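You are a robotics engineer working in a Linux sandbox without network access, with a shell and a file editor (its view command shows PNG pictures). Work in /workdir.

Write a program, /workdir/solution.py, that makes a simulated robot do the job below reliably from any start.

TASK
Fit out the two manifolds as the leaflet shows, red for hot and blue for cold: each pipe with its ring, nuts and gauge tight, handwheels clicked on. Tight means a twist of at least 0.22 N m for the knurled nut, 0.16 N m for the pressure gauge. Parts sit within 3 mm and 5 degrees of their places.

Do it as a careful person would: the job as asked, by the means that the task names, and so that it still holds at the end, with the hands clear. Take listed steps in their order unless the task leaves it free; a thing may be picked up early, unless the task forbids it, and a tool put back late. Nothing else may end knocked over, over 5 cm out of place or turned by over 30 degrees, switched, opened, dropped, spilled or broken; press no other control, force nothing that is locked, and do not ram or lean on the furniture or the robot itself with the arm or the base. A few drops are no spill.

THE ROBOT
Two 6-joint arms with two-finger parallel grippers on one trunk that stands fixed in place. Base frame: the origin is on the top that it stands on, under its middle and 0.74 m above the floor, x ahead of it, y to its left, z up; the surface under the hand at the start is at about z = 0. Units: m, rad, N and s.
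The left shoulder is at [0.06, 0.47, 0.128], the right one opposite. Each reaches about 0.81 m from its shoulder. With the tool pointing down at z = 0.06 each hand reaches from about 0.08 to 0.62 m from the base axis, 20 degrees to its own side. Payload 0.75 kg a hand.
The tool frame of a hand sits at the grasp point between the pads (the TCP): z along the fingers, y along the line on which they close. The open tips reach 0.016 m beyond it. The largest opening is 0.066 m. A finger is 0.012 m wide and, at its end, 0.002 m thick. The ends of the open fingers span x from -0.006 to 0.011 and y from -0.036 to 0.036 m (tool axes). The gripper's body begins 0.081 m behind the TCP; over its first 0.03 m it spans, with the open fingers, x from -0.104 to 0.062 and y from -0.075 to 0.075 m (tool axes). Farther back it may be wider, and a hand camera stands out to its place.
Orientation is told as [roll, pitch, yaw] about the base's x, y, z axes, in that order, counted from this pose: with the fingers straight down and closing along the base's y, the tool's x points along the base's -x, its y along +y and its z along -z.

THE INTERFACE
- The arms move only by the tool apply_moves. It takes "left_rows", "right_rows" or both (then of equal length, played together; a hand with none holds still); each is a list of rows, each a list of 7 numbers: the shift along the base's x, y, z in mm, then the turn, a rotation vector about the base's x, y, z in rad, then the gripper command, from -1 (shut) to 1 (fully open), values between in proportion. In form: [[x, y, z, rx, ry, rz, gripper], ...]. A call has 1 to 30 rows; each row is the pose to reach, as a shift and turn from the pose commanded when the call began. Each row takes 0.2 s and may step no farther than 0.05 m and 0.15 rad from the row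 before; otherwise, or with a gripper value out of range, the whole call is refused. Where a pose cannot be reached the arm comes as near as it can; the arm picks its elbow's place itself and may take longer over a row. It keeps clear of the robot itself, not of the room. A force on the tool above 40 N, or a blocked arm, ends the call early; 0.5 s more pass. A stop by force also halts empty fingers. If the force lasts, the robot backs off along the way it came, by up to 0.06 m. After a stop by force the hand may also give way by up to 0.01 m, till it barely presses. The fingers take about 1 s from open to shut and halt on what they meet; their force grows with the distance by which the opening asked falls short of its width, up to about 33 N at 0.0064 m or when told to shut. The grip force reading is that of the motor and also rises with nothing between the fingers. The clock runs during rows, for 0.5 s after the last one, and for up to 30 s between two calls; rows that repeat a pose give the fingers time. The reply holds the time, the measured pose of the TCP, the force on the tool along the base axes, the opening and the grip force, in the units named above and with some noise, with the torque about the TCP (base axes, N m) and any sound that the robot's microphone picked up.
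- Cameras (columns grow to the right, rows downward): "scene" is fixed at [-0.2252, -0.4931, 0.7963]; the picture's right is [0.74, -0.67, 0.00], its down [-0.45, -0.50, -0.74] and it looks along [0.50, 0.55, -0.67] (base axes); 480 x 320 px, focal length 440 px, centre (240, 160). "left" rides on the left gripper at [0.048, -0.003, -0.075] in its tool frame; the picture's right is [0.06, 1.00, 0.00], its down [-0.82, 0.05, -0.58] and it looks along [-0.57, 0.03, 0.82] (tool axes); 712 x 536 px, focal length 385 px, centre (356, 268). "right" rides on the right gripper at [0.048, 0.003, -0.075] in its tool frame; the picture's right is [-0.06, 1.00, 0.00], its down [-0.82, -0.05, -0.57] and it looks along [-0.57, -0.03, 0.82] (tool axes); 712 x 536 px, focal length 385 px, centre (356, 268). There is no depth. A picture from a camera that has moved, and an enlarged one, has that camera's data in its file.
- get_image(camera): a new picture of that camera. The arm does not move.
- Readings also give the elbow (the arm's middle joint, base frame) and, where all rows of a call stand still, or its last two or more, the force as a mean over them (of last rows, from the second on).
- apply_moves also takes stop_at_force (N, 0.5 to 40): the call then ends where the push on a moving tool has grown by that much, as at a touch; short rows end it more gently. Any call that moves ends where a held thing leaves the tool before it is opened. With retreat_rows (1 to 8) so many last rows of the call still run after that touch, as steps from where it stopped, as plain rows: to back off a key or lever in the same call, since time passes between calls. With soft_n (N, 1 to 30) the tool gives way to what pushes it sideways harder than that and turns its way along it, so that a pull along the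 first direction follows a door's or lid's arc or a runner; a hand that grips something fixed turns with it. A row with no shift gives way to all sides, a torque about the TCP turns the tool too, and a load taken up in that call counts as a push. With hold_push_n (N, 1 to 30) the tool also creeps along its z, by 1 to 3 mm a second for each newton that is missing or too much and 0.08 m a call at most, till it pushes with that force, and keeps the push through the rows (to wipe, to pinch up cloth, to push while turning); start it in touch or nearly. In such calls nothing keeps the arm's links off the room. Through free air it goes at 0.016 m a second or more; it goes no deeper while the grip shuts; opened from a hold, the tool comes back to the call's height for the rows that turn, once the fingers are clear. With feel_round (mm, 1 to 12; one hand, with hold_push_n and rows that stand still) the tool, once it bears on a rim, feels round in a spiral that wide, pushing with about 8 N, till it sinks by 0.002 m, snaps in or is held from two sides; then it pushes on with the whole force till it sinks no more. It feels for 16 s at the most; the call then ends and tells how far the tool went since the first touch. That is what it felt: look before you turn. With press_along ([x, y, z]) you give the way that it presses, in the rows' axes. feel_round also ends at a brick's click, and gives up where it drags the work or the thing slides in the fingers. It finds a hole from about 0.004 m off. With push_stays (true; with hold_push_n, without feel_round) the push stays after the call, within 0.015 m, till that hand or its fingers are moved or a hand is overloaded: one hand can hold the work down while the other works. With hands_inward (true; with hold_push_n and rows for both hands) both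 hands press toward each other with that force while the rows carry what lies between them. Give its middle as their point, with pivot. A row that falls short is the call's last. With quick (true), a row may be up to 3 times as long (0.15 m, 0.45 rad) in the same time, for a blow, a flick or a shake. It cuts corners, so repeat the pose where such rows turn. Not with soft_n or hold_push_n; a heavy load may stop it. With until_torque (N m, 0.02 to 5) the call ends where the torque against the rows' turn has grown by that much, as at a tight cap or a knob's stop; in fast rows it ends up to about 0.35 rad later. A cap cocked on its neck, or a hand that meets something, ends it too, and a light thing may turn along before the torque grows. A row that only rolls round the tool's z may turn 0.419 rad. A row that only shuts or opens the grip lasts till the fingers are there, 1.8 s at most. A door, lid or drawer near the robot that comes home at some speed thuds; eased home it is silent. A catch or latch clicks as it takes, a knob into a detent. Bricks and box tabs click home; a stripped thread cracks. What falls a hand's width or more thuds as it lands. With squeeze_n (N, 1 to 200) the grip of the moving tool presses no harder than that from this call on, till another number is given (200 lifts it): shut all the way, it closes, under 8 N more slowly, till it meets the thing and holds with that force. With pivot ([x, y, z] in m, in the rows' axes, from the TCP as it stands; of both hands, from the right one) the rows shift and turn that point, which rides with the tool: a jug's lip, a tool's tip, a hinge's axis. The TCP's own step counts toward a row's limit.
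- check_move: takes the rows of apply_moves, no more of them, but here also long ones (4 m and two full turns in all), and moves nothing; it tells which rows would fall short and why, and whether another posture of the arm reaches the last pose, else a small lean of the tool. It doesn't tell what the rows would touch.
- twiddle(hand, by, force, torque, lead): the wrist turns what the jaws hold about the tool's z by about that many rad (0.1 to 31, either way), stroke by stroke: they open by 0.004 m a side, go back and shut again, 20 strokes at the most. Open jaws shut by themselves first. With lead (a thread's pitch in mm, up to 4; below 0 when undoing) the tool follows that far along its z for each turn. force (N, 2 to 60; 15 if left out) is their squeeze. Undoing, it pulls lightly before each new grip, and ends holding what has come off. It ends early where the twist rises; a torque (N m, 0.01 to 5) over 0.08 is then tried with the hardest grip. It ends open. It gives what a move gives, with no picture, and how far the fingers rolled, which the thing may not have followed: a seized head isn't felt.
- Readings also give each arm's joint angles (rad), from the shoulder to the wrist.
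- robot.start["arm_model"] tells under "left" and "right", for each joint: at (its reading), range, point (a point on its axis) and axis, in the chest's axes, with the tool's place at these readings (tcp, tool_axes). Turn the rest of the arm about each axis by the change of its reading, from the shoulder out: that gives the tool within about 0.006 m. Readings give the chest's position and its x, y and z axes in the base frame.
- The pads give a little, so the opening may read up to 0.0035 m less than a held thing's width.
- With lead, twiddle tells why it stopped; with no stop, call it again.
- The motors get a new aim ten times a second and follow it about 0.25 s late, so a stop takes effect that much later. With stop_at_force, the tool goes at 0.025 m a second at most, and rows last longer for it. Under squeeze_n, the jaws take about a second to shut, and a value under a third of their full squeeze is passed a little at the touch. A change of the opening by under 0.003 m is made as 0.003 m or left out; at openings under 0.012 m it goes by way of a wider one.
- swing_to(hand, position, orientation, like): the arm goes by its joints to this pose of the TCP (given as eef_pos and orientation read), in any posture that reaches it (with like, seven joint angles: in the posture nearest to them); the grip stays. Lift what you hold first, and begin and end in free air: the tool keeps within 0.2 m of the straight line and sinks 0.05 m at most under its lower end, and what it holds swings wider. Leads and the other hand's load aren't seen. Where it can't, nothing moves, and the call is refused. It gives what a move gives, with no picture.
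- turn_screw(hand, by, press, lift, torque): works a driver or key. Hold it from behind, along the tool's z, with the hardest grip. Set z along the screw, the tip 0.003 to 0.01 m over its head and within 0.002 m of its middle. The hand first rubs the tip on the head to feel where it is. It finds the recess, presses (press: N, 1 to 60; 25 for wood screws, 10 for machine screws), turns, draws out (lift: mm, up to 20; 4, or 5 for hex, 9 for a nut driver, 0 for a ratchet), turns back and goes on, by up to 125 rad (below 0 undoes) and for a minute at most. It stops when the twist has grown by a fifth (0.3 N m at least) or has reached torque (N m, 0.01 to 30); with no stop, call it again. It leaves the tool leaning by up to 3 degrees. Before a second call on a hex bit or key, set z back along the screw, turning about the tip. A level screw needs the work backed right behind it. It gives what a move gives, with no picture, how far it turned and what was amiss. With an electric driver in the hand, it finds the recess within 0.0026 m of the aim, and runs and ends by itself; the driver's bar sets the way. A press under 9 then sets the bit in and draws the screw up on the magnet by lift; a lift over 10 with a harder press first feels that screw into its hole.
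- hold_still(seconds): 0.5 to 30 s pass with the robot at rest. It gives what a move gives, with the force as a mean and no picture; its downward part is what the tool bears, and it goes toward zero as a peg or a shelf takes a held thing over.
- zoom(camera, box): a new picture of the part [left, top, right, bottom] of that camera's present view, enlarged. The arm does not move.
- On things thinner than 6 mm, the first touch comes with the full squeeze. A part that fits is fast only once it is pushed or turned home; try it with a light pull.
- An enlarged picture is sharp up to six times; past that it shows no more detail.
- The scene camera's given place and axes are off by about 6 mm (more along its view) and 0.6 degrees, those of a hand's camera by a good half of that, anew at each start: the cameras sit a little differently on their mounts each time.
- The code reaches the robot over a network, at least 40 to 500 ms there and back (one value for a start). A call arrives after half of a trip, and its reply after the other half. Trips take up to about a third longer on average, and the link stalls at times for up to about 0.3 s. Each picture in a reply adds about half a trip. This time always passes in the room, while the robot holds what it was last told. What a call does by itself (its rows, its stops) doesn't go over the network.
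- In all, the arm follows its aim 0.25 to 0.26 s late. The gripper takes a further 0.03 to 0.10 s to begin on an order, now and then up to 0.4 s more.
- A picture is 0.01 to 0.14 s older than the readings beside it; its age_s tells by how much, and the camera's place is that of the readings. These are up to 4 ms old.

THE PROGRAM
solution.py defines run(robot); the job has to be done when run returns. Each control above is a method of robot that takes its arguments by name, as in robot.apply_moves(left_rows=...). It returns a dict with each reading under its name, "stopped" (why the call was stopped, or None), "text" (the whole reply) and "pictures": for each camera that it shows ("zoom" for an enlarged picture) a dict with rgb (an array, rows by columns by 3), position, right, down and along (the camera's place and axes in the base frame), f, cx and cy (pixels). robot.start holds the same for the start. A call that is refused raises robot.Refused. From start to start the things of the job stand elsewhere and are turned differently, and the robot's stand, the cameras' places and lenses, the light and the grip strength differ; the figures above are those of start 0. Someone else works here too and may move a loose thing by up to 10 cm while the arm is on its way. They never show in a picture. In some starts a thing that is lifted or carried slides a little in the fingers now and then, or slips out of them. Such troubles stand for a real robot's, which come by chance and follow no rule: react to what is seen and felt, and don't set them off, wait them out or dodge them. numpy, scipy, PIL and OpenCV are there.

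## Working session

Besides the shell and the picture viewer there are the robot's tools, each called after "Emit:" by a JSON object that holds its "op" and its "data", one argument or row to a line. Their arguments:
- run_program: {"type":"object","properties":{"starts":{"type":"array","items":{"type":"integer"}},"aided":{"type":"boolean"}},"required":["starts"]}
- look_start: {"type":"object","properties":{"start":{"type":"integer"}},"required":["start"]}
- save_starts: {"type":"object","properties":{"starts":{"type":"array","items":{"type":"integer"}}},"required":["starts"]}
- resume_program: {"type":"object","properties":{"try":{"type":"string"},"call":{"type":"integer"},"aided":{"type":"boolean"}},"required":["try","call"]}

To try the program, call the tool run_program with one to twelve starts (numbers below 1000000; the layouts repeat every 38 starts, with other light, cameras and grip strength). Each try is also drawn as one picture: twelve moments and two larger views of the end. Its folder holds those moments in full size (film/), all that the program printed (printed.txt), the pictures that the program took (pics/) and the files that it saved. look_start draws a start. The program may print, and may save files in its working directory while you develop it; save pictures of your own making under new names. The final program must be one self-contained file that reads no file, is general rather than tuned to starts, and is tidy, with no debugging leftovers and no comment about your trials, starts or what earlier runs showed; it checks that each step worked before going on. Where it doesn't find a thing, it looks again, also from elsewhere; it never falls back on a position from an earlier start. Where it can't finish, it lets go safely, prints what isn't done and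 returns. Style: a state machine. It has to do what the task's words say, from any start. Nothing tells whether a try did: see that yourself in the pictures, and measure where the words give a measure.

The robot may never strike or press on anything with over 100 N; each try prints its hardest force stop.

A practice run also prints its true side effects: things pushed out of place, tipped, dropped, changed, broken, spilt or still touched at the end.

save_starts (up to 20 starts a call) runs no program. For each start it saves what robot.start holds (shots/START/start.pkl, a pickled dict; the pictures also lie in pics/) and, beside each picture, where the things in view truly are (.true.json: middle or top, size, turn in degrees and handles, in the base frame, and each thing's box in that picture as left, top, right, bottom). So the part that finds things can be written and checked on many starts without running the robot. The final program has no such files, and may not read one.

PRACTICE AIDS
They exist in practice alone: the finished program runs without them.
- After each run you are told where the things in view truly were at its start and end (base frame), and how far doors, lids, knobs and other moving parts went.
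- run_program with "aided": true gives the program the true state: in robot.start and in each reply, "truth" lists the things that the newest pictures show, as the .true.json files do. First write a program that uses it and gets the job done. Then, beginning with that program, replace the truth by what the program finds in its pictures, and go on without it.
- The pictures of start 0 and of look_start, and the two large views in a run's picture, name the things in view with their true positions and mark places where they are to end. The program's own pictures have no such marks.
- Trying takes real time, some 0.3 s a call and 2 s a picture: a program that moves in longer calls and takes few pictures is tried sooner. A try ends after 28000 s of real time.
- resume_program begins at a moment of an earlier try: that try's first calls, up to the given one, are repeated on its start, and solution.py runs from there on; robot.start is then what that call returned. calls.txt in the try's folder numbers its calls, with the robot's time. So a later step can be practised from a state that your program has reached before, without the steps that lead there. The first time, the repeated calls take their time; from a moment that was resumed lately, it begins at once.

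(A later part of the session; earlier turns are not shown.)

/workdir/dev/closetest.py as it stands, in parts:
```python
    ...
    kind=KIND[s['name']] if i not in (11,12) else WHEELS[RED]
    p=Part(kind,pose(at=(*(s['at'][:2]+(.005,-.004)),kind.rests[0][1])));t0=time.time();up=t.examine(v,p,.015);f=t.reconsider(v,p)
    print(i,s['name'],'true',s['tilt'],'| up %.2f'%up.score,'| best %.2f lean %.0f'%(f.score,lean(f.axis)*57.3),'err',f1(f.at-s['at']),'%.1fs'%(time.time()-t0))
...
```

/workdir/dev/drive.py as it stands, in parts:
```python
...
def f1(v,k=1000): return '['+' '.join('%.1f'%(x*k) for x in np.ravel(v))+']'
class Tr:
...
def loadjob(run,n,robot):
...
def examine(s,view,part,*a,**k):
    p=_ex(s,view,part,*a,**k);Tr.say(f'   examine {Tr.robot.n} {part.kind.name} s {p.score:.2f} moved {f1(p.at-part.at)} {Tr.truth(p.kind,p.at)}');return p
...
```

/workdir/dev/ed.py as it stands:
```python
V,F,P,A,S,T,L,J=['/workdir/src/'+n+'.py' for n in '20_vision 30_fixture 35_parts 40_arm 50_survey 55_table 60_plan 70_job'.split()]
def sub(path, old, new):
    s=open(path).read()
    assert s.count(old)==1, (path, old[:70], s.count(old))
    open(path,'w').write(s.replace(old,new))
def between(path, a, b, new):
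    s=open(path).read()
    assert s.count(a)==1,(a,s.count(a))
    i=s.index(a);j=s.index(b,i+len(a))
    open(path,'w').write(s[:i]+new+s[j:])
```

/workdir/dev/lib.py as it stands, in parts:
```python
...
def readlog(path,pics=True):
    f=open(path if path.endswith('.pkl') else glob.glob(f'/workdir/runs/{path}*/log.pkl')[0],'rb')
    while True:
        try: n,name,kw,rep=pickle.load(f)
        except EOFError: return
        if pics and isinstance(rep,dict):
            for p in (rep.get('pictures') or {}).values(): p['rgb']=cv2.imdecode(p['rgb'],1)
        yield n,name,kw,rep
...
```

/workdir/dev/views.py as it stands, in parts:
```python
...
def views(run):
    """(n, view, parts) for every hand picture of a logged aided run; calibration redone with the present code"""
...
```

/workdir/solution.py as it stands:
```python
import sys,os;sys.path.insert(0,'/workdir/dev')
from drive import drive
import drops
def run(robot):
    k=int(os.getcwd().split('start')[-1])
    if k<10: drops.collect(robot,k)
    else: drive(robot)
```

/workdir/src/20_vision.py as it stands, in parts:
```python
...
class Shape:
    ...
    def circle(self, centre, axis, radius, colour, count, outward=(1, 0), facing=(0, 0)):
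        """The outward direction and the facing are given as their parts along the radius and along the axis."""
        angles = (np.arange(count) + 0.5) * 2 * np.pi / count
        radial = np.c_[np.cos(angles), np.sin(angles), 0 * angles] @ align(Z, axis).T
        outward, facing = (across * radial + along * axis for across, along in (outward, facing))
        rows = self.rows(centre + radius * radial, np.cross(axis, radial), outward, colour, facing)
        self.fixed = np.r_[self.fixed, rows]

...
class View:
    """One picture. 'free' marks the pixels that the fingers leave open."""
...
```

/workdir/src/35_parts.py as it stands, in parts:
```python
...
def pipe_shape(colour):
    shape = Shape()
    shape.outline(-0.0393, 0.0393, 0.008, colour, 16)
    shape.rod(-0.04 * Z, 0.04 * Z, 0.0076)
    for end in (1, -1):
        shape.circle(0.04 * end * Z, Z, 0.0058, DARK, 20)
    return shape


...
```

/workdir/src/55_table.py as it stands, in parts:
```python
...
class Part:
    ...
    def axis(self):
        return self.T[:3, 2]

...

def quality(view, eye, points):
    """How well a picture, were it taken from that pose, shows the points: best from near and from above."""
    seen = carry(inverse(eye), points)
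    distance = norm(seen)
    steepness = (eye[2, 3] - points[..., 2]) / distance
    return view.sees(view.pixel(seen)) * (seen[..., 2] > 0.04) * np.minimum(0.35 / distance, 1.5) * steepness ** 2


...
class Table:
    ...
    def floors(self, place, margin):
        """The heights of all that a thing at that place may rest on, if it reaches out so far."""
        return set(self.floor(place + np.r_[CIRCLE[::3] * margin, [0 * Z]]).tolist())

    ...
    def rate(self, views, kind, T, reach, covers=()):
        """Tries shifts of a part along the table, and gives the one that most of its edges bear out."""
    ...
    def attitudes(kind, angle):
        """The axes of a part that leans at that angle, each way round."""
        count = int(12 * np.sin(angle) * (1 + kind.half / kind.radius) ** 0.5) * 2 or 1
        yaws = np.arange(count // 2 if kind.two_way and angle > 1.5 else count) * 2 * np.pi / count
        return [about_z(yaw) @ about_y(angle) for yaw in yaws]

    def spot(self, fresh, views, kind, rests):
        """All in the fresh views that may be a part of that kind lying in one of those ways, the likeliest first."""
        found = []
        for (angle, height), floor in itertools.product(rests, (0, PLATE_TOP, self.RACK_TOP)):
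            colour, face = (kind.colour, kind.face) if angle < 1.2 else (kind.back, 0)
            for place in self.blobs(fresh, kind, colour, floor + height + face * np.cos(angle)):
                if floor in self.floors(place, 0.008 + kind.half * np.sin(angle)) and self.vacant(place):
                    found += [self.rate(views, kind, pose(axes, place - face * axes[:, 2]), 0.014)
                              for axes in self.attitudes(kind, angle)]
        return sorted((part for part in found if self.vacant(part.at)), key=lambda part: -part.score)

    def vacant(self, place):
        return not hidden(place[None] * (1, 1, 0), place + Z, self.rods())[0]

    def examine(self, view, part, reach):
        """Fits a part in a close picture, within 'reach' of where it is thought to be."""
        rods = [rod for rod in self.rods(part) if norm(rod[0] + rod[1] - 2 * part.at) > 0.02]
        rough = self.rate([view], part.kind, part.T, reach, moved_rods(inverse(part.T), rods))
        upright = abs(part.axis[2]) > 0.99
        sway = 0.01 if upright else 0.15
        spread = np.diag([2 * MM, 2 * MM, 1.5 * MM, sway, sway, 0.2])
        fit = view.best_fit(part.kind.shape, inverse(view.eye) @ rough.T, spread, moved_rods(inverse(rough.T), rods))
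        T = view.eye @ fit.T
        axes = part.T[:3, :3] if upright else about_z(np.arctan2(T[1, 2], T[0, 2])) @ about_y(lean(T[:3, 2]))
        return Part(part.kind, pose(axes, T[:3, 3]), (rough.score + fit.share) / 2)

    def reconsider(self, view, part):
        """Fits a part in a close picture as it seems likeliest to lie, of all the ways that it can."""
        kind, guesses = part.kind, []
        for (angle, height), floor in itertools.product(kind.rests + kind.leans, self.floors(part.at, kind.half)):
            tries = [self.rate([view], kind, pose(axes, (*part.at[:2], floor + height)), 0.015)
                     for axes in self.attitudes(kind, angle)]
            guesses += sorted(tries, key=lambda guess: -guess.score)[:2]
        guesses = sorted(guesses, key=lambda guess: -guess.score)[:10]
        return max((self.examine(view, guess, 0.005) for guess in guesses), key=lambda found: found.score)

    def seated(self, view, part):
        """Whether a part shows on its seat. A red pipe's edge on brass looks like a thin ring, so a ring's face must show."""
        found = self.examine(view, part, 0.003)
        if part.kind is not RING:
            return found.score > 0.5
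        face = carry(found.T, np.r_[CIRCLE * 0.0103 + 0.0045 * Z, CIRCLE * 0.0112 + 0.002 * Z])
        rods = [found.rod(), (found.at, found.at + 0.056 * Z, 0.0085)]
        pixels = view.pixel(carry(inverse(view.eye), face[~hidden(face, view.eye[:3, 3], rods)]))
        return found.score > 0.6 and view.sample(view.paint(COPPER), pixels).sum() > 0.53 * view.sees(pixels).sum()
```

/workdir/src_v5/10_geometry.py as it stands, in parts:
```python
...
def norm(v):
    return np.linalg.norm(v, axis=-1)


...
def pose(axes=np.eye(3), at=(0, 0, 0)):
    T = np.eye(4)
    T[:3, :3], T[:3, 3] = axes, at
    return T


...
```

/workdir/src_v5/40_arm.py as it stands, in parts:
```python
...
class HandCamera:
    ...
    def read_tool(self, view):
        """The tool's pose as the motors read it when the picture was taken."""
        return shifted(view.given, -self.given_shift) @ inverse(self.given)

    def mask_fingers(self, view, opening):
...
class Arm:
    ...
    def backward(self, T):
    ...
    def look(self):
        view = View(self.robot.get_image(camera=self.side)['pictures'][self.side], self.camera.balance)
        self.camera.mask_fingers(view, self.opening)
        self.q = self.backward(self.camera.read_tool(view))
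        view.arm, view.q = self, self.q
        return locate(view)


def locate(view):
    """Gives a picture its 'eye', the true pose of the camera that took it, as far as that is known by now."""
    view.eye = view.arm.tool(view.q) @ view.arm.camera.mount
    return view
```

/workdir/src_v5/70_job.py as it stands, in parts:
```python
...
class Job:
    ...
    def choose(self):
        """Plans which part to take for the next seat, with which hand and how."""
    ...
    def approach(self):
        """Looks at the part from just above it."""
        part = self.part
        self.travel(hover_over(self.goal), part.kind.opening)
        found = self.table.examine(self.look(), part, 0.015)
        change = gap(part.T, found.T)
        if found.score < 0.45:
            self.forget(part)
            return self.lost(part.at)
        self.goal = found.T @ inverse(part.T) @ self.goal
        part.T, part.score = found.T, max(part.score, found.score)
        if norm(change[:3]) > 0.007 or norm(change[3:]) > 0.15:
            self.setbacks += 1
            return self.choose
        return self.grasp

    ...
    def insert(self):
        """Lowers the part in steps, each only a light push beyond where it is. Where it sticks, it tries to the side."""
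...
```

View /workdir/v/a.png

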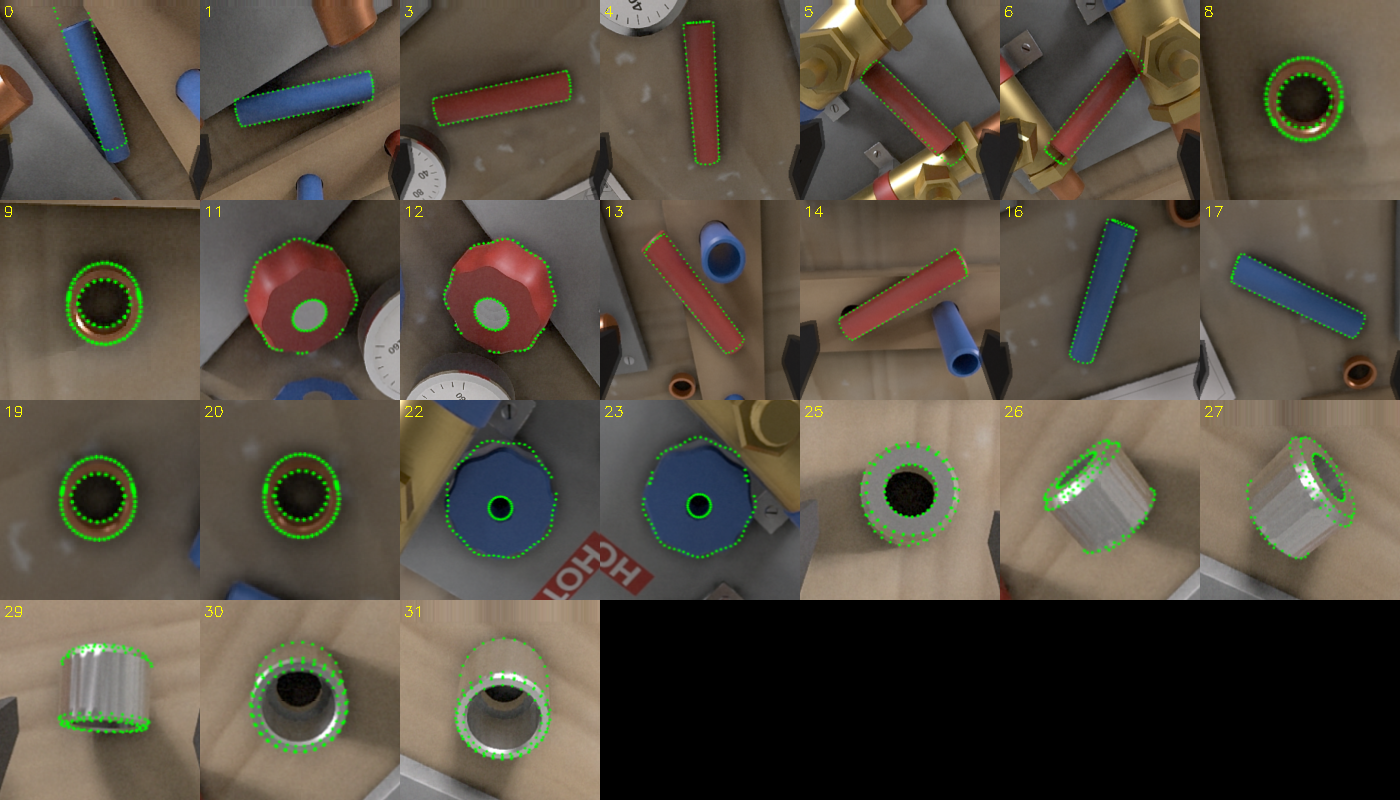

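```bash
cd /workdir; python - <<'P'
import sys;sys.path.insert(0,'dev')
from ed import *
sub(P,"shape.circle(0.04 * end * Z, Z, 0.0058, DARK, 20)","shape.circle(0.04 * end * Z, Z, 0.0058, DARK, 20, facing=(0, 0.4 * end))")
sub(T,'''        spread = np.diag([2 * MM, 2 * MM, 1.5 * MM, sway, sway, 0.2])
''','''        spread = np.diag([2 * MM, 2 * MM, 1.5 * MM, sway, sway, 0.2])
        spread[:3] = part.T[:3, :3].T @ spread[:3]
''')
sub(J,'''        found = self.table.examine(self.look(), part, 0.015)
        change''','''        found = self.table.identify(self.look(), part)
        change''')
between(T,"    def reconsider(","    def seated(",'''    def identify(self, view, part):
        """Fits a part in a close picture. Unless it plainly stands upright, tries all the ways that it can lie."""
        kind, found, guesses = part.kind, self.examine(view, part, 0.015), []
        if found.score > 0.65 and found.axis[2] > 0.99:
            return found
        for (angle, height), floor in itertools.product(kind.rests + kind.leans, self.floors(part.at, kind.half)):
            tries = [self.rate([view], kind, pose(axes, (*part.at[:2], floor + height)), 0.015)
                     for axes in self.attitudes(kind, angle)]
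            guesses += likeliest(tries)[:2]
        other = likeliest(self.examine(view, guess, 0.005) for guess in likeliest(guesses)[:10])[0]
        return other if other.score > max(found.score + 0.05, 0.65) else found

''')
sub(T,"        return sorted((part for part in found if self.vacant(part.at)), key=lambda part: -part.score)","        return likeliest(part for part in found if self.vacant(part.at))")
sub(T,"def quality(view","def likeliest(parts):\n    return sorted(parts, key=lambda part: -part.score)\n\n\ndef quality(view")
P
sed -i 's/f=t.reconsider(v,p)/f=t.identify(v,p)/' dev/closetest.py; python dev/closetest.py 0 1 3 5 6 13 14 16 26 27 29 | cut -c1-100
grep -h -A1 "APPROACH" runs/03[13]_start{5,9,14,18,19,20,21,22,24,26,27,28,29,32,33}/trace.txt 2>/dev/null | grep examine | awk '{for(i=1;i<=NF;i++) if($i=="s"){k=$(i-1);v=$(i+1)}; n[k]++; if(v<0.72) l[k]=l[k]" "v} END{for(k in n) print k,n[k],l[k]}'
cat > dev/junk.py <<'P'
"""best scores of unexplained candidates in the survey pictures, by kind and tier"""
from drive import *
class R: n=0
Tr.robot=R
for run in sys.argv[1:]:
    st=sorted(int(os.path.basename(p)[:4]) for p in glob.glob(f'/workdir/runs/{run}/states/*choose.pkl'))[0]
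    job,_=loadjob(run,st,R);views=[]
    for n,name,kw,rep in readlog(run):
        if n>st: break
        if name=='get_image':
            a=job.arms[kw['camera']=='right'];v=View(rep['pictures'][a.side],a.camera.balance);a.camera.mask_fingers(v,.066);v.arm=a;v.q=a.backward(a.camera.read_tool(v));locate(v);views.append(v)
    t=job.table;t.map();out=[]
    for kind in (PIPES[RED],PIPES[BLUE],RING,NUT,WHEELS[RED],GAUGE):
        row=[]
        for rests in (kind.rests[:1],kind.rests[1:]):
            t0=time.time();f=t.spot(views,views,kind,rests)[:1];row.append('%.2f%s(%.0fs)'%(f[0].score,f1(f[0].at) if f[0].score>.5 else '',time.time()-t0) if f else '-')
        out.append(kind.name+' '+' '.join(row))
    L=list(t.loose);t.loose=[p for p in L if p.kind not in (NUT,)];f=t.spot(views,views,NUT,NUT.rests[:1])
    print(run,' | '.join(out),'|| nuts',[(round(float(p.score),2),round(float(max(q.score for q in f if norm(q.at-p.at)<.01)),2)) for p in L if p.kind is NUT],flush=True)
P
python dev/junk.py 033_start18 033_start19 & python dev/junk.py 033_start22 033_start26; wait
```

```text
0 blue pipe true 90.0 | up 0.39 | best 0.93 lean 92 err [-1.1 0.6 0.8] 7.5s
1 blue pipe true 90.0 | up 0.18 | best 0.93 lean 92 err [-2.0 0.6 1.3] 7.1s
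3 red pipe true 90.0 | up 0.10 | best 0.77 lean 91 err [-0.0 1.0 -0.0] 5.9s
5 red pipe true 62.0 | up 0.16 | best 0.83 lean 63 err [6.6 -0.8 -4.8] 6.2s
6 red pipe true 62.0 | up 0.16 | best 0.92 lean 65 err [6.7 4.4 -5.1] 7.9s
13 red pipe true 90.0 | up 0.10 | best 0.89 lean 79 err [10.1 1.9 -12.4] 7.0s
14 red pipe true 90.0 | up 0.11 | best 0.84 lean 82 err [4.2 4.8 -10.9] 6.0s
16 blue pipe true 90.0 | up 0.36 | best 0.95 lean 87 err [-0.5 -0.5 1.8] 6.4s
26 nut true 90 | up 0.31 | best 0.79 lean 90 err [-0.9 0.8 1.2] 8.3s
27 nut true 90 | up 0.24 | best 0.69 lean 90 err [-0.7 0.3 1.3] 8.8s
29 nut true 90 | up 0.29 | best 0.81 lean 89 err [-2.8 2.7 -1.7] 8.8s
gauge 20  0.71
pipe 54  0.69
nut 78  0.03 0.00
handwheel 36 
ring 61  0.00
033_start22 red pipe 0.28(1s) 0.37(23s) | blue pipe 0.26(1s) 0.45(19s) | ring 0.52[357.9 249.7 16.5](2s) 0.54[364.3 252.2 11.2](19s) | nut 0.41(0s) 0.66[46.2 -2.8 16.5](13s) | red handwheel 0.18(0s) 0.23(8s) | gauge 0.43(1s) 0.65[590.7 -482.2 25.0](51s) || nuts [(0.86, 0.86), (0.84, 0.84), (0.8, 0.79), (0.68, 0.68)]
033_start18 red pipe 0.27(1s) 0.29(19s) | blue pipe 0.28(1s) 0.43(16s) | ring 0.28(2s) 0.37(16s) | nut 0.32(1s) 0.67[565.3 -508.8 16.5](17s) | red handwheel 0.17(0s) 0.28(7s) | gauge 0.44(1s) 0.71[585.7 -479.9 25.0](59s) || nuts [(0.9, 0.89), (0.9, 0.89), (0.85, 0.86), (0.79, 0.79)]
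033_start19 red pipe 0.37(1s) 0.42(16s) | blue pipe 0.34(1s) 0.57[237.3 73.8 8.0](15s) | ring 0.59[366.4 251.8 16.5](2s) 0.54[400.8 333.3 11.2](17s) | nut 0.61[635.5 -350.7 12.5](1s) 0.65[632.1 -338.7 16.5](15s) | red handwheel 0.23(0s) 0.34(5s) | gauge 0.43(1s) 0.54[599.7 -442.2 21.0](61s) || nuts [(0.86, 0.86), (0.77, 0.77), (0.76, 0.76), (0.71, 0.71)]
033_start26 red pipe 0.35(1s) 0.40(20s) | blue pipe 0.30(1s) 0.50[233.8 75.8 8.0](19s) | ring 0.41(2s) 0.49(19s) | nut 0.49(1s) 0.60[220.4 -478.0 16.5](18s) | red handwheel 0.22(0s) 0.31(7s) | gauge 0.35(1s) 0.50[611.8 -398.5 21.0](56s) || nuts [(0.88, 0.87), (0.78, 0.78), (0.68, 0.68), (0.67, 0.67)]
```

```bash
cd /workdir; ls; wc -l src/*; cat build.sh
```

```text
build
build.sh
dev
fallback_v4.py
pics
runs
shots
solution.py
src
src_old1
src_old2
src_v1
src_v2
src_v3
src_v4
src_v5
start0
v
  100 src/10_geometry.py
  241 src/20_vision.py
   92 src/30_fixture.py
  113 src/35_parts.py
  291 src/40_arm.py
  101 src/50_survey.py
  232 src/55_table.py
  219 src/60_plan.py
  507 src/70_job.py
 1896 total
#!/bin/bash
# concatenates src/ into build/solution.py
cd /workdir; python - <<'P'
import glob
open('build/solution.py','w').write('\n\n\n'.join(open(f).read().strip('\n') for f in sorted(glob.glob('src/[0-8]*.py')))+'\n')
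P
wc -l build/solution.py
```

```bash
cd /workdir; cat src/10_geometry.py src/20_vision.py
```

```text
"""Fits out the two manifolds: pipes, rings, nuts, handwheels and last the gauge.

The hand cameras find the manifold plate, which also serves to calibrate the arms, and then the loose parts.
A state machine brings each part to its seat and checks it there. Lengths are in m, angles in rad, forces in N.
"""
import functools
import itertools

import cv2
import numpy as np
from scipy.spatial.transform import Rotation

MM = 0.001
X, Y, Z = np.eye(3)
DOWN = np.diag([-1.0, 1.0, -1.0])
SPINS = np.arange(0, 2 * np.pi, np.pi / 12)
CIRCLE = np.outer(np.cos(SPINS), X) + np.outer(np.sin(SPINS), Y)


# ---------------------------------------------------------------- geometry

def norm(v):
    return np.linalg.norm(v, axis=-1)


def unit(v):
    return v / (norm(v)[..., None] + 1e-12)


def wrap(angle):
    return (angle + np.pi) % (2 * np.pi) - np.pi


def about_z(angle):
    c, s = np.cos(angle), np.sin(angle)
    return np.array([[c, -s, 0], [s, c, 0], [0, 0, 1]])


def about_y(angle):
    c, s = np.cos(angle), np.sin(angle)
    return np.array([[c, 0, s], [0, 1, 0], [-s, 0, c]])


def turn(vector):
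    return Rotation.from_rotvec(vector).as_matrix()


def rotvec(matrix):
    return Rotation.from_matrix(matrix).as_rotvec()


def pose(axes=np.eye(3), at=(0, 0, 0)):
    T = np.eye(4)
    T[:3, :3], T[:3, 3] = axes, at
    return T


def inverse(T):
    return pose(T[:3, :3].T, -T[:3, :3].T @ T[:3, 3])


def carry(T, points):
    return np.asarray(points) @ T[:3, :3].T + T[:3, 3]


def shifted(T, by):
    return pose(T[:3, :3], T[:3, 3] + by)


def nudge(step):
    """The pose that a shift and a rotation vector, six numbers in all, stand for."""
    return pose(turn(step[3:]), step[:3])


def gap(A, B):
    """The nudge that leads from pose A to pose B, in A's axes."""
    T = inverse(A) @ B
    return np.r_[T[:3, 3], rotvec(T[:3, :3])]


def lever(T):
    """Turns a nudge of a frame that lies at T into the same motion, told as a nudge of the outer frame."""
    R = T[:3, :3]
    return np.block([[R, np.cross(T[:3, 3], R.T).T], [np.zeros((3, 3)), R]])


def lean(axis):
    return np.arccos(np.clip(axis[2], -1, 1))


def align(a, b):
    """The smallest rotation that takes direction a to direction b."""
    axis = np.cross(a, b) + 1e-9 * np.cross(a, (0.3, 0.5, 0.8))
    return turn(unit(axis * 1e6) * np.arccos(np.clip(a @ b, -1, 1)))


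def grid(*ranges):
    return np.stack(np.meshgrid(*ranges, indexing='ij'), -1).reshape(-1, len(ranges))


# ---------------------------------------------------------------- shapes and pictures

BLUE, RED, GOLD, LIGHT, DARK, GREY, COPPER, ANY = range(8)
ROUGH = 8  # added to an edge's colour: good for finding a thing, but not for measuring where it is


def hues(rgb):
    """How much there is of each of the colours BLUE to COPPER, nearly whatever the light's strength."""
    r, g, b = np.moveaxis(rgb, -1, 0)
    total = r + g + b + 25
    light = 0.3 * np.log(total)
    blue, red = (b - r) / total, (r - g) / total
    return np.stack([blue, red, 1.5 * (g - b) / total, light, -light, -1.5 * abs(blue), 1.5 * red])


def label(rgb):
    """For each pixel, a bit for each colour that it clearly has."""
    blue, red, gold, light, _, grey, _ = hues(cv2.GaussianBlur(rgb, (0, 0), 0.7))
    light = np.exp((light - np.median(light[:180:4, ::4])) / 0.3)
    plain = grey > -0.08
    marks = [blue > 0.1, (red > 0.25) & (gold < 0.11), (gold > 0.19) & (red < 0.13), plain & (light > 0.95),
             light < 0.5 + 0.3 * plain, plain & (light > 0.4), (red > 0.115) & (gold > 0.07) & (gold > 0.3 * red)]
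    return sum(mark.astype(np.uint8) << bit for bit, mark in enumerate(marks))


def hidden(points, eye, rods, slack=0.4 * MM):
    """Which of the points the solid rods (end, end, radius) hide from the eye."""
    covered = np.zeros(len(points), bool)
    rays = eye - points
    for a, b, radius in rods:
        length = norm(b - a)
        axis = (b - a) / length
        height, climb = (points - a) @ axis, rays @ axis + 1e-12
        off, drift = points - a - height[:, None] * axis, rays - climb[:, None] * axis
        enter, leave = (slack - height) / climb, (length - slack - height) / climb
        first, last = np.maximum(np.minimum(enter, leave), 0), np.minimum(np.maximum(enter, leave), 1)
        nearest = np.clip(-(off * drift).sum(1) / ((drift * drift).sum(1) + 1e-12), first, last)
        covered |= (first < last) & (norm(off + nearest[:, None] * drift) < radius - slack)
    return covered


class Shape:
    """A thing's edges, as rows: place, tangent, the way to the side with less of a colour, that colour, and facing.

    An edge counts only from directions whose cosine with its facing is at least the facing's length.
    'blur' is how far to each side of an edge the colours are sure to be those of the thing and of its background.
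    'spins' are the turns about z from which to try a fit.
    """

    def __init__(self, blur=0.8 * MM):
        self.blur, self.spins = blur, (0,)
        self.fixed, self.sides, self.rims, self.rods = np.zeros((0, 13)), [], [], []

    @staticmethod
    def rows(places, tangents, outward, colour, facing=0):
        tangents, outward, facing = (np.broadcast_to(each, places.shape) for each in (tangents, outward, facing))
        return np.c_[places, tangents, outward, np.full(len(places), colour), facing]

    def line(self, a, b, outward, colour, count):
        places = np.linspace(a, b, 2 * count + 1)[1::2]
        self.fixed = np.r_[self.fixed, self.rows(places, unit(np.subtract(b, a)), outward, colour)]

    def circle(self, centre, axis, radius, colour, count, outward=(1, 0), facing=(0, 0)):
        """The outward direction and the facing are given as their parts along the radius and along the axis."""
        angles = (np.arange(count) + 0.5) * 2 * np.pi / count
        radial = np.c_[np.cos(angles), np.sin(angles), 0 * angles] @ align(Z, axis).T
        outward, facing = (across * radial + along * axis for across, along in (outward, facing))
        rows = self.rows(centre + radius * radial, np.cross(axis, radial), outward, colour, facing)
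        self.fixed = np.r_[self.fixed, rows]

    def panel(self, x0, x1, y0, y1, z, colour, spacing):
        corners = np.array([(x0, y0, z), (x1, y0, z), (x1, y1, z), (x0, y1, z)])
        for a, b in zip(corners, np.roll(corners, -1, 0)):
            self.line(a, b, np.cross(unit(b - a), Z), colour, int(norm(b - a) / spacing))

    def flanks(self, a, b, radius, colour, count):
        self.sides.append((np.array(a, float), np.array(b, float), radius, colour, count))

    def outline(self, low, high, radius, colour, count, bore=False, ripple=0.0):
        """What stands out against the background of a cylinder along z, or of a bore; 'ripple' gives it eight lobes."""
        angles = (np.arange(count)[:, None] + 0.5) * 2 * np.pi / count
        radial = np.cos(angles) * X + np.sin(angles) * Y
        places = radial * (radius + ripple * np.cos(8 * angles))
        walls = unit(radial + np.cross(Z, radial) * np.sin(8 * angles) * 8 * ripple / radius)
        for z, other in ((low, high), (high, low)):
            self.rims.append((places + z * Z, -walls if bore else walls, other - z, colour, bore))
        if ripple:
            self.spins = (-np.pi / 12, 0, np.pi / 12)
        elif not bore:
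            self.flanks(low * Z, high * Z, radius, colour, int(count * (high - low) / (2 * np.pi * radius)) + 1)

    def rod(self, a, b, radius):
        self.rods.append((np.array(a, float), np.array(b, float), radius))

    def edges(self, eye, rods=()):
        """The edge points that show from the eye."""
        facing = self.fixed[:, 10:]
        found = [self.fixed[((unit(eye - self.fixed[:, :3]) - facing) * facing).sum(1) >= 0]]
        for a, b, radius, colour, count in self.sides:
            axis = unit(b - a)
            toward = eye - a - axis * ((eye - a) @ axis)
            near = min(radius / (norm(toward) + 1e-9), 1)
            for side in (1, -1):
                out = near * unit(toward) + side * np.sqrt(1 - near * near) * np.cross(axis, unit(toward))
                found.append(self.rows(np.linspace(a, b, 2 * count + 1)[1::2] + radius * out, axis, out, colour))
        for places, walls, depth, colour, bore in self.rims:
            face, rays = -np.sign(depth) * Z, eye - places
            shown = (rays @ face > 0) != ((rays * walls).sum(1) > 0)
            if bore and rays[0] @ face < 0:
                shown &= norm((places + rays * depth / rays[:, 2:])[:, :2]) < norm(places[0, :2])
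            found.append(self.rows(places, np.cross(Z, walls), walls + face, colour)[shown])
        found = np.vstack(found)
        return found[~hidden(found[:, :3], eye, self.rods + list(rods))]


def moved_rods(T, rods):
    return [(carry(T, a), carry(T, b), radius) for a, b, radius in rods]


class Fit:
    """A shape's pose in the camera, what the picture tells of it, and the share of its edges that were found."""

    def __init__(self, T, certainty, found, expected):
        self.T, self.certainty, self.found, self.share = T, certainty, found, found / max(expected, 1)


class View:
    """One picture. 'free' marks the pixels that the fingers leave open."""

    def __init__(self, picture, balance=1.0):
        self.raw, self.balance = np.asarray(picture['rgb'], np.uint8), np.float32(balance)
        self.labels = label(self.rgb)
        self.f, self.centre = picture['f'], np.array([picture['cx'], picture['cy']]) - 0.5
        axes = np.array([picture['right'], picture['down'], picture['along']]).T
        self.given = pose(Rotation.from_matrix(axes).as_matrix(), picture['position'])
        self.free = np.ones(self.raw.shape[:2], np.uint8)

    @property
    def rgb(self):
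        return self.raw * self.balance

    def pixel(self, points):
        return points[..., :2] / np.maximum(points[..., 2:], 1e-3) * self.f + self.centre

    def ray(self, pixels):
        return np.concatenate([(pixels - self.centre) / self.f, np.ones(np.shape(pixels)[:-1] + (1,))], -1)

    @staticmethod
    def sample(image, pixels):
        """The image's values at the nearest pixels; zero outside it."""
        u, v = np.moveaxis(np.round(np.clip(pixels, -9, 9999)).astype(int), -1, 0)
        height, width = image.shape[:2]
        inside = (u > 2) & (u < width - 3) & (v > 2) & (v < height - 3)
        values = image[v.clip(0, height - 1), u.clip(0, width - 1)]
        return values * (inside if image.ndim == 2 else inside[..., None])

    def sees(self, pixels):
        return self.sample(self.free, pixels) > 0

    def project(self, T, edges):
        """Camera points, pixels and outward normals in the picture of edges whose frame lies at T."""
        points = carry(T, edges[:, :3])
        pixels = self.pixel(points)
        along, out = (self.pixel(points + 1e-4 * edges[:, k:k + 3] @ T[:3, :3].T) - pixels for k in (3, 6))
        normals = unit(np.c_[along[:, 1], -along[:, 0]])
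        return points, pixels, normals * np.where((normals * out).sum(1) < 0, -1, 1)[:, None]

    def probe(self, pixels, normals, colours, reach):
        """For each pixel, the offset along its normal of the best edge of its colour, and that edge's strength."""
        steps = np.arange(-np.ceil(reach) - 3, reach + 3.01, 0.5)
        places = pixels[:, None] + steps[:, None] * normals[:, None]
        aside = np.c_[-normals[:, 1], normals[:, 0]][:, None]
        lanes = np.vstack([places + k * aside for k in (-1.2, 0, 1.2)]).astype(np.float32)
        strips = cv2.remap(self.rgb, lanes, None, cv2.INTER_LINEAR, borderMode=cv2.BORDER_REPLICATE)
        strips = strips.reshape(3, len(pixels), -1, 3).mean(0)
        levels = hues(strips)
        drops = levels[..., 3:-7] - levels[..., 7:-3]
        drops = np.concatenate([drops, np.sqrt((drops[:4] ** 2).sum(0))[None]])
        rows = np.arange(len(pixels))
        drop = drops[colours.astype(int), rows]
        peaks = np.zeros_like(drop)
        peaks[:, 1:-1] = drop[:, 1:-1] * ((drop[:, 1:-1] >= drop[:, :-2]) & (drop[:, 1:-1] > drop[:, 2:]))
        best = np.argmax(np.minimum(peaks, 0.1 + 0.3 * peaks) * np.exp(-(steps[5:-5] / reach) ** 2), 1)
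        window = strips[rows[:, None], best[:, None] + np.arange(11)]
        before = window[:, :3].mean(1, keepdims=True)
        change = window[:, 8:].mean(1, keepdims=True) - before
        passed = ((window[:, 3:8] - before) * change).sum(-1) / ((change ** 2).sum(-1) + 1e-6)
        return steps[best + 5] + 1.25 - 0.5 * passed.clip(-0.1, 1.1).sum(1), peaks[rows, best]

    def fit(self, shape, T, spread, reaches=(8, 6, 4, 3, 2, 2), rods=(), start=None):
        """Fits a shape that is thought to lie at T in the camera. The columns of 'spread' are its likely nudges."""
        z = np.zeros(spread.shape[1]) if start is None else start
        for reach in reaches:
            now = T @ nudge(spread @ z)
            edges = shape.edges(inverse(now)[:3, 3], rods)
            edges = edges[edges[:, 9] < ROUGH]
            points, pixels, normals = self.project(now, edges)
            seen = self.sees(pixels) & (points[:, 2] > 0.02)
            if seen.sum() < 6:
                return Fit(T, np.zeros((6, 6)), 0, 0)
            edges, points, normals = edges[seen], points[seen], normals[seen]
            offsets, strengths = self.probe(pixels[seen], normals, edges[:, 9], reach)
            weights = np.clip(strengths / 0.06 - 0.4, 0, 1) / (1 + (offsets / (0.3 * reach)) ** 2)
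            slopes = np.c_[normals, -(normals * points[:, :2]).sum(1) / points[:, 2]] * self.f / points[:, 2:]
            slopes = slopes @ now[:3, :3]
            J = np.c_[slopes, np.cross(edges[:, :3], slopes)]
            certainty = J.T @ (J * weights[:, None])
            z = z + np.linalg.solve(spread.T @ certainty @ spread + np.eye(len(z)),
                                    1.2 * (spread.T @ (J.T @ (weights * offsets)) - z))
        return Fit(T @ nudge(spread @ z), certainty, ((abs(offsets) < 1.2) & (strengths > 0.035)).sum(), len(edges))

    def best_fit(self, shape, T, spread, rods=(), enough=0.75):
        """Fits from T, and from nudges along the spread's first two columns, until enough of the shape is found."""
        best = Fit(T, np.zeros((6, 6)), 0, 0)
        for steps in sorted(grid(*[np.arange(-2, 3) * 0.8] * 2), key=norm)[:21]:
            for spin in shape.spins:
                spun = pose(about_z(spin))
                fit = self.fit(shape, T @ spun, lever(spun.T) @ spread, rods=moved_rods(spun.T, rods),
                               start=np.r_[steps, np.zeros(spread.shape[1] - 2)])
                best = max(best, fit, key=lambda each: each.share)
            if best.share > enough:
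                break
        return best

    def paint(self, colour):
        """A map of the pixels that clearly have that colour."""
        return (self.labels >> colour) & self.free

    def match(self, shape, T, shifts, rods=()):
        """For the shape at T, and so shifted in the camera: how many of its edges show, and part their colour."""
        edges = shape.edges(inverse(T)[:3, 3], rods)
        edges = edges[edges[:, 9] != ANY]
        points, _, normals = self.project(T, edges)
        pixels = self.pixel(points + shifts[:, None])
        step = normals * (1 + shape.blur * self.f / T[2, 3])
        colours = edges[:, 9].astype(int) % ROUGH
        inner, outer = (self.sample(self.labels, pixels + side * step) >> colours for side in (-1, 1))
        shown = self.sees(pixels)
        return shown.sum(1), (shown & (inner & ~outer & 1)).sum(1)
```

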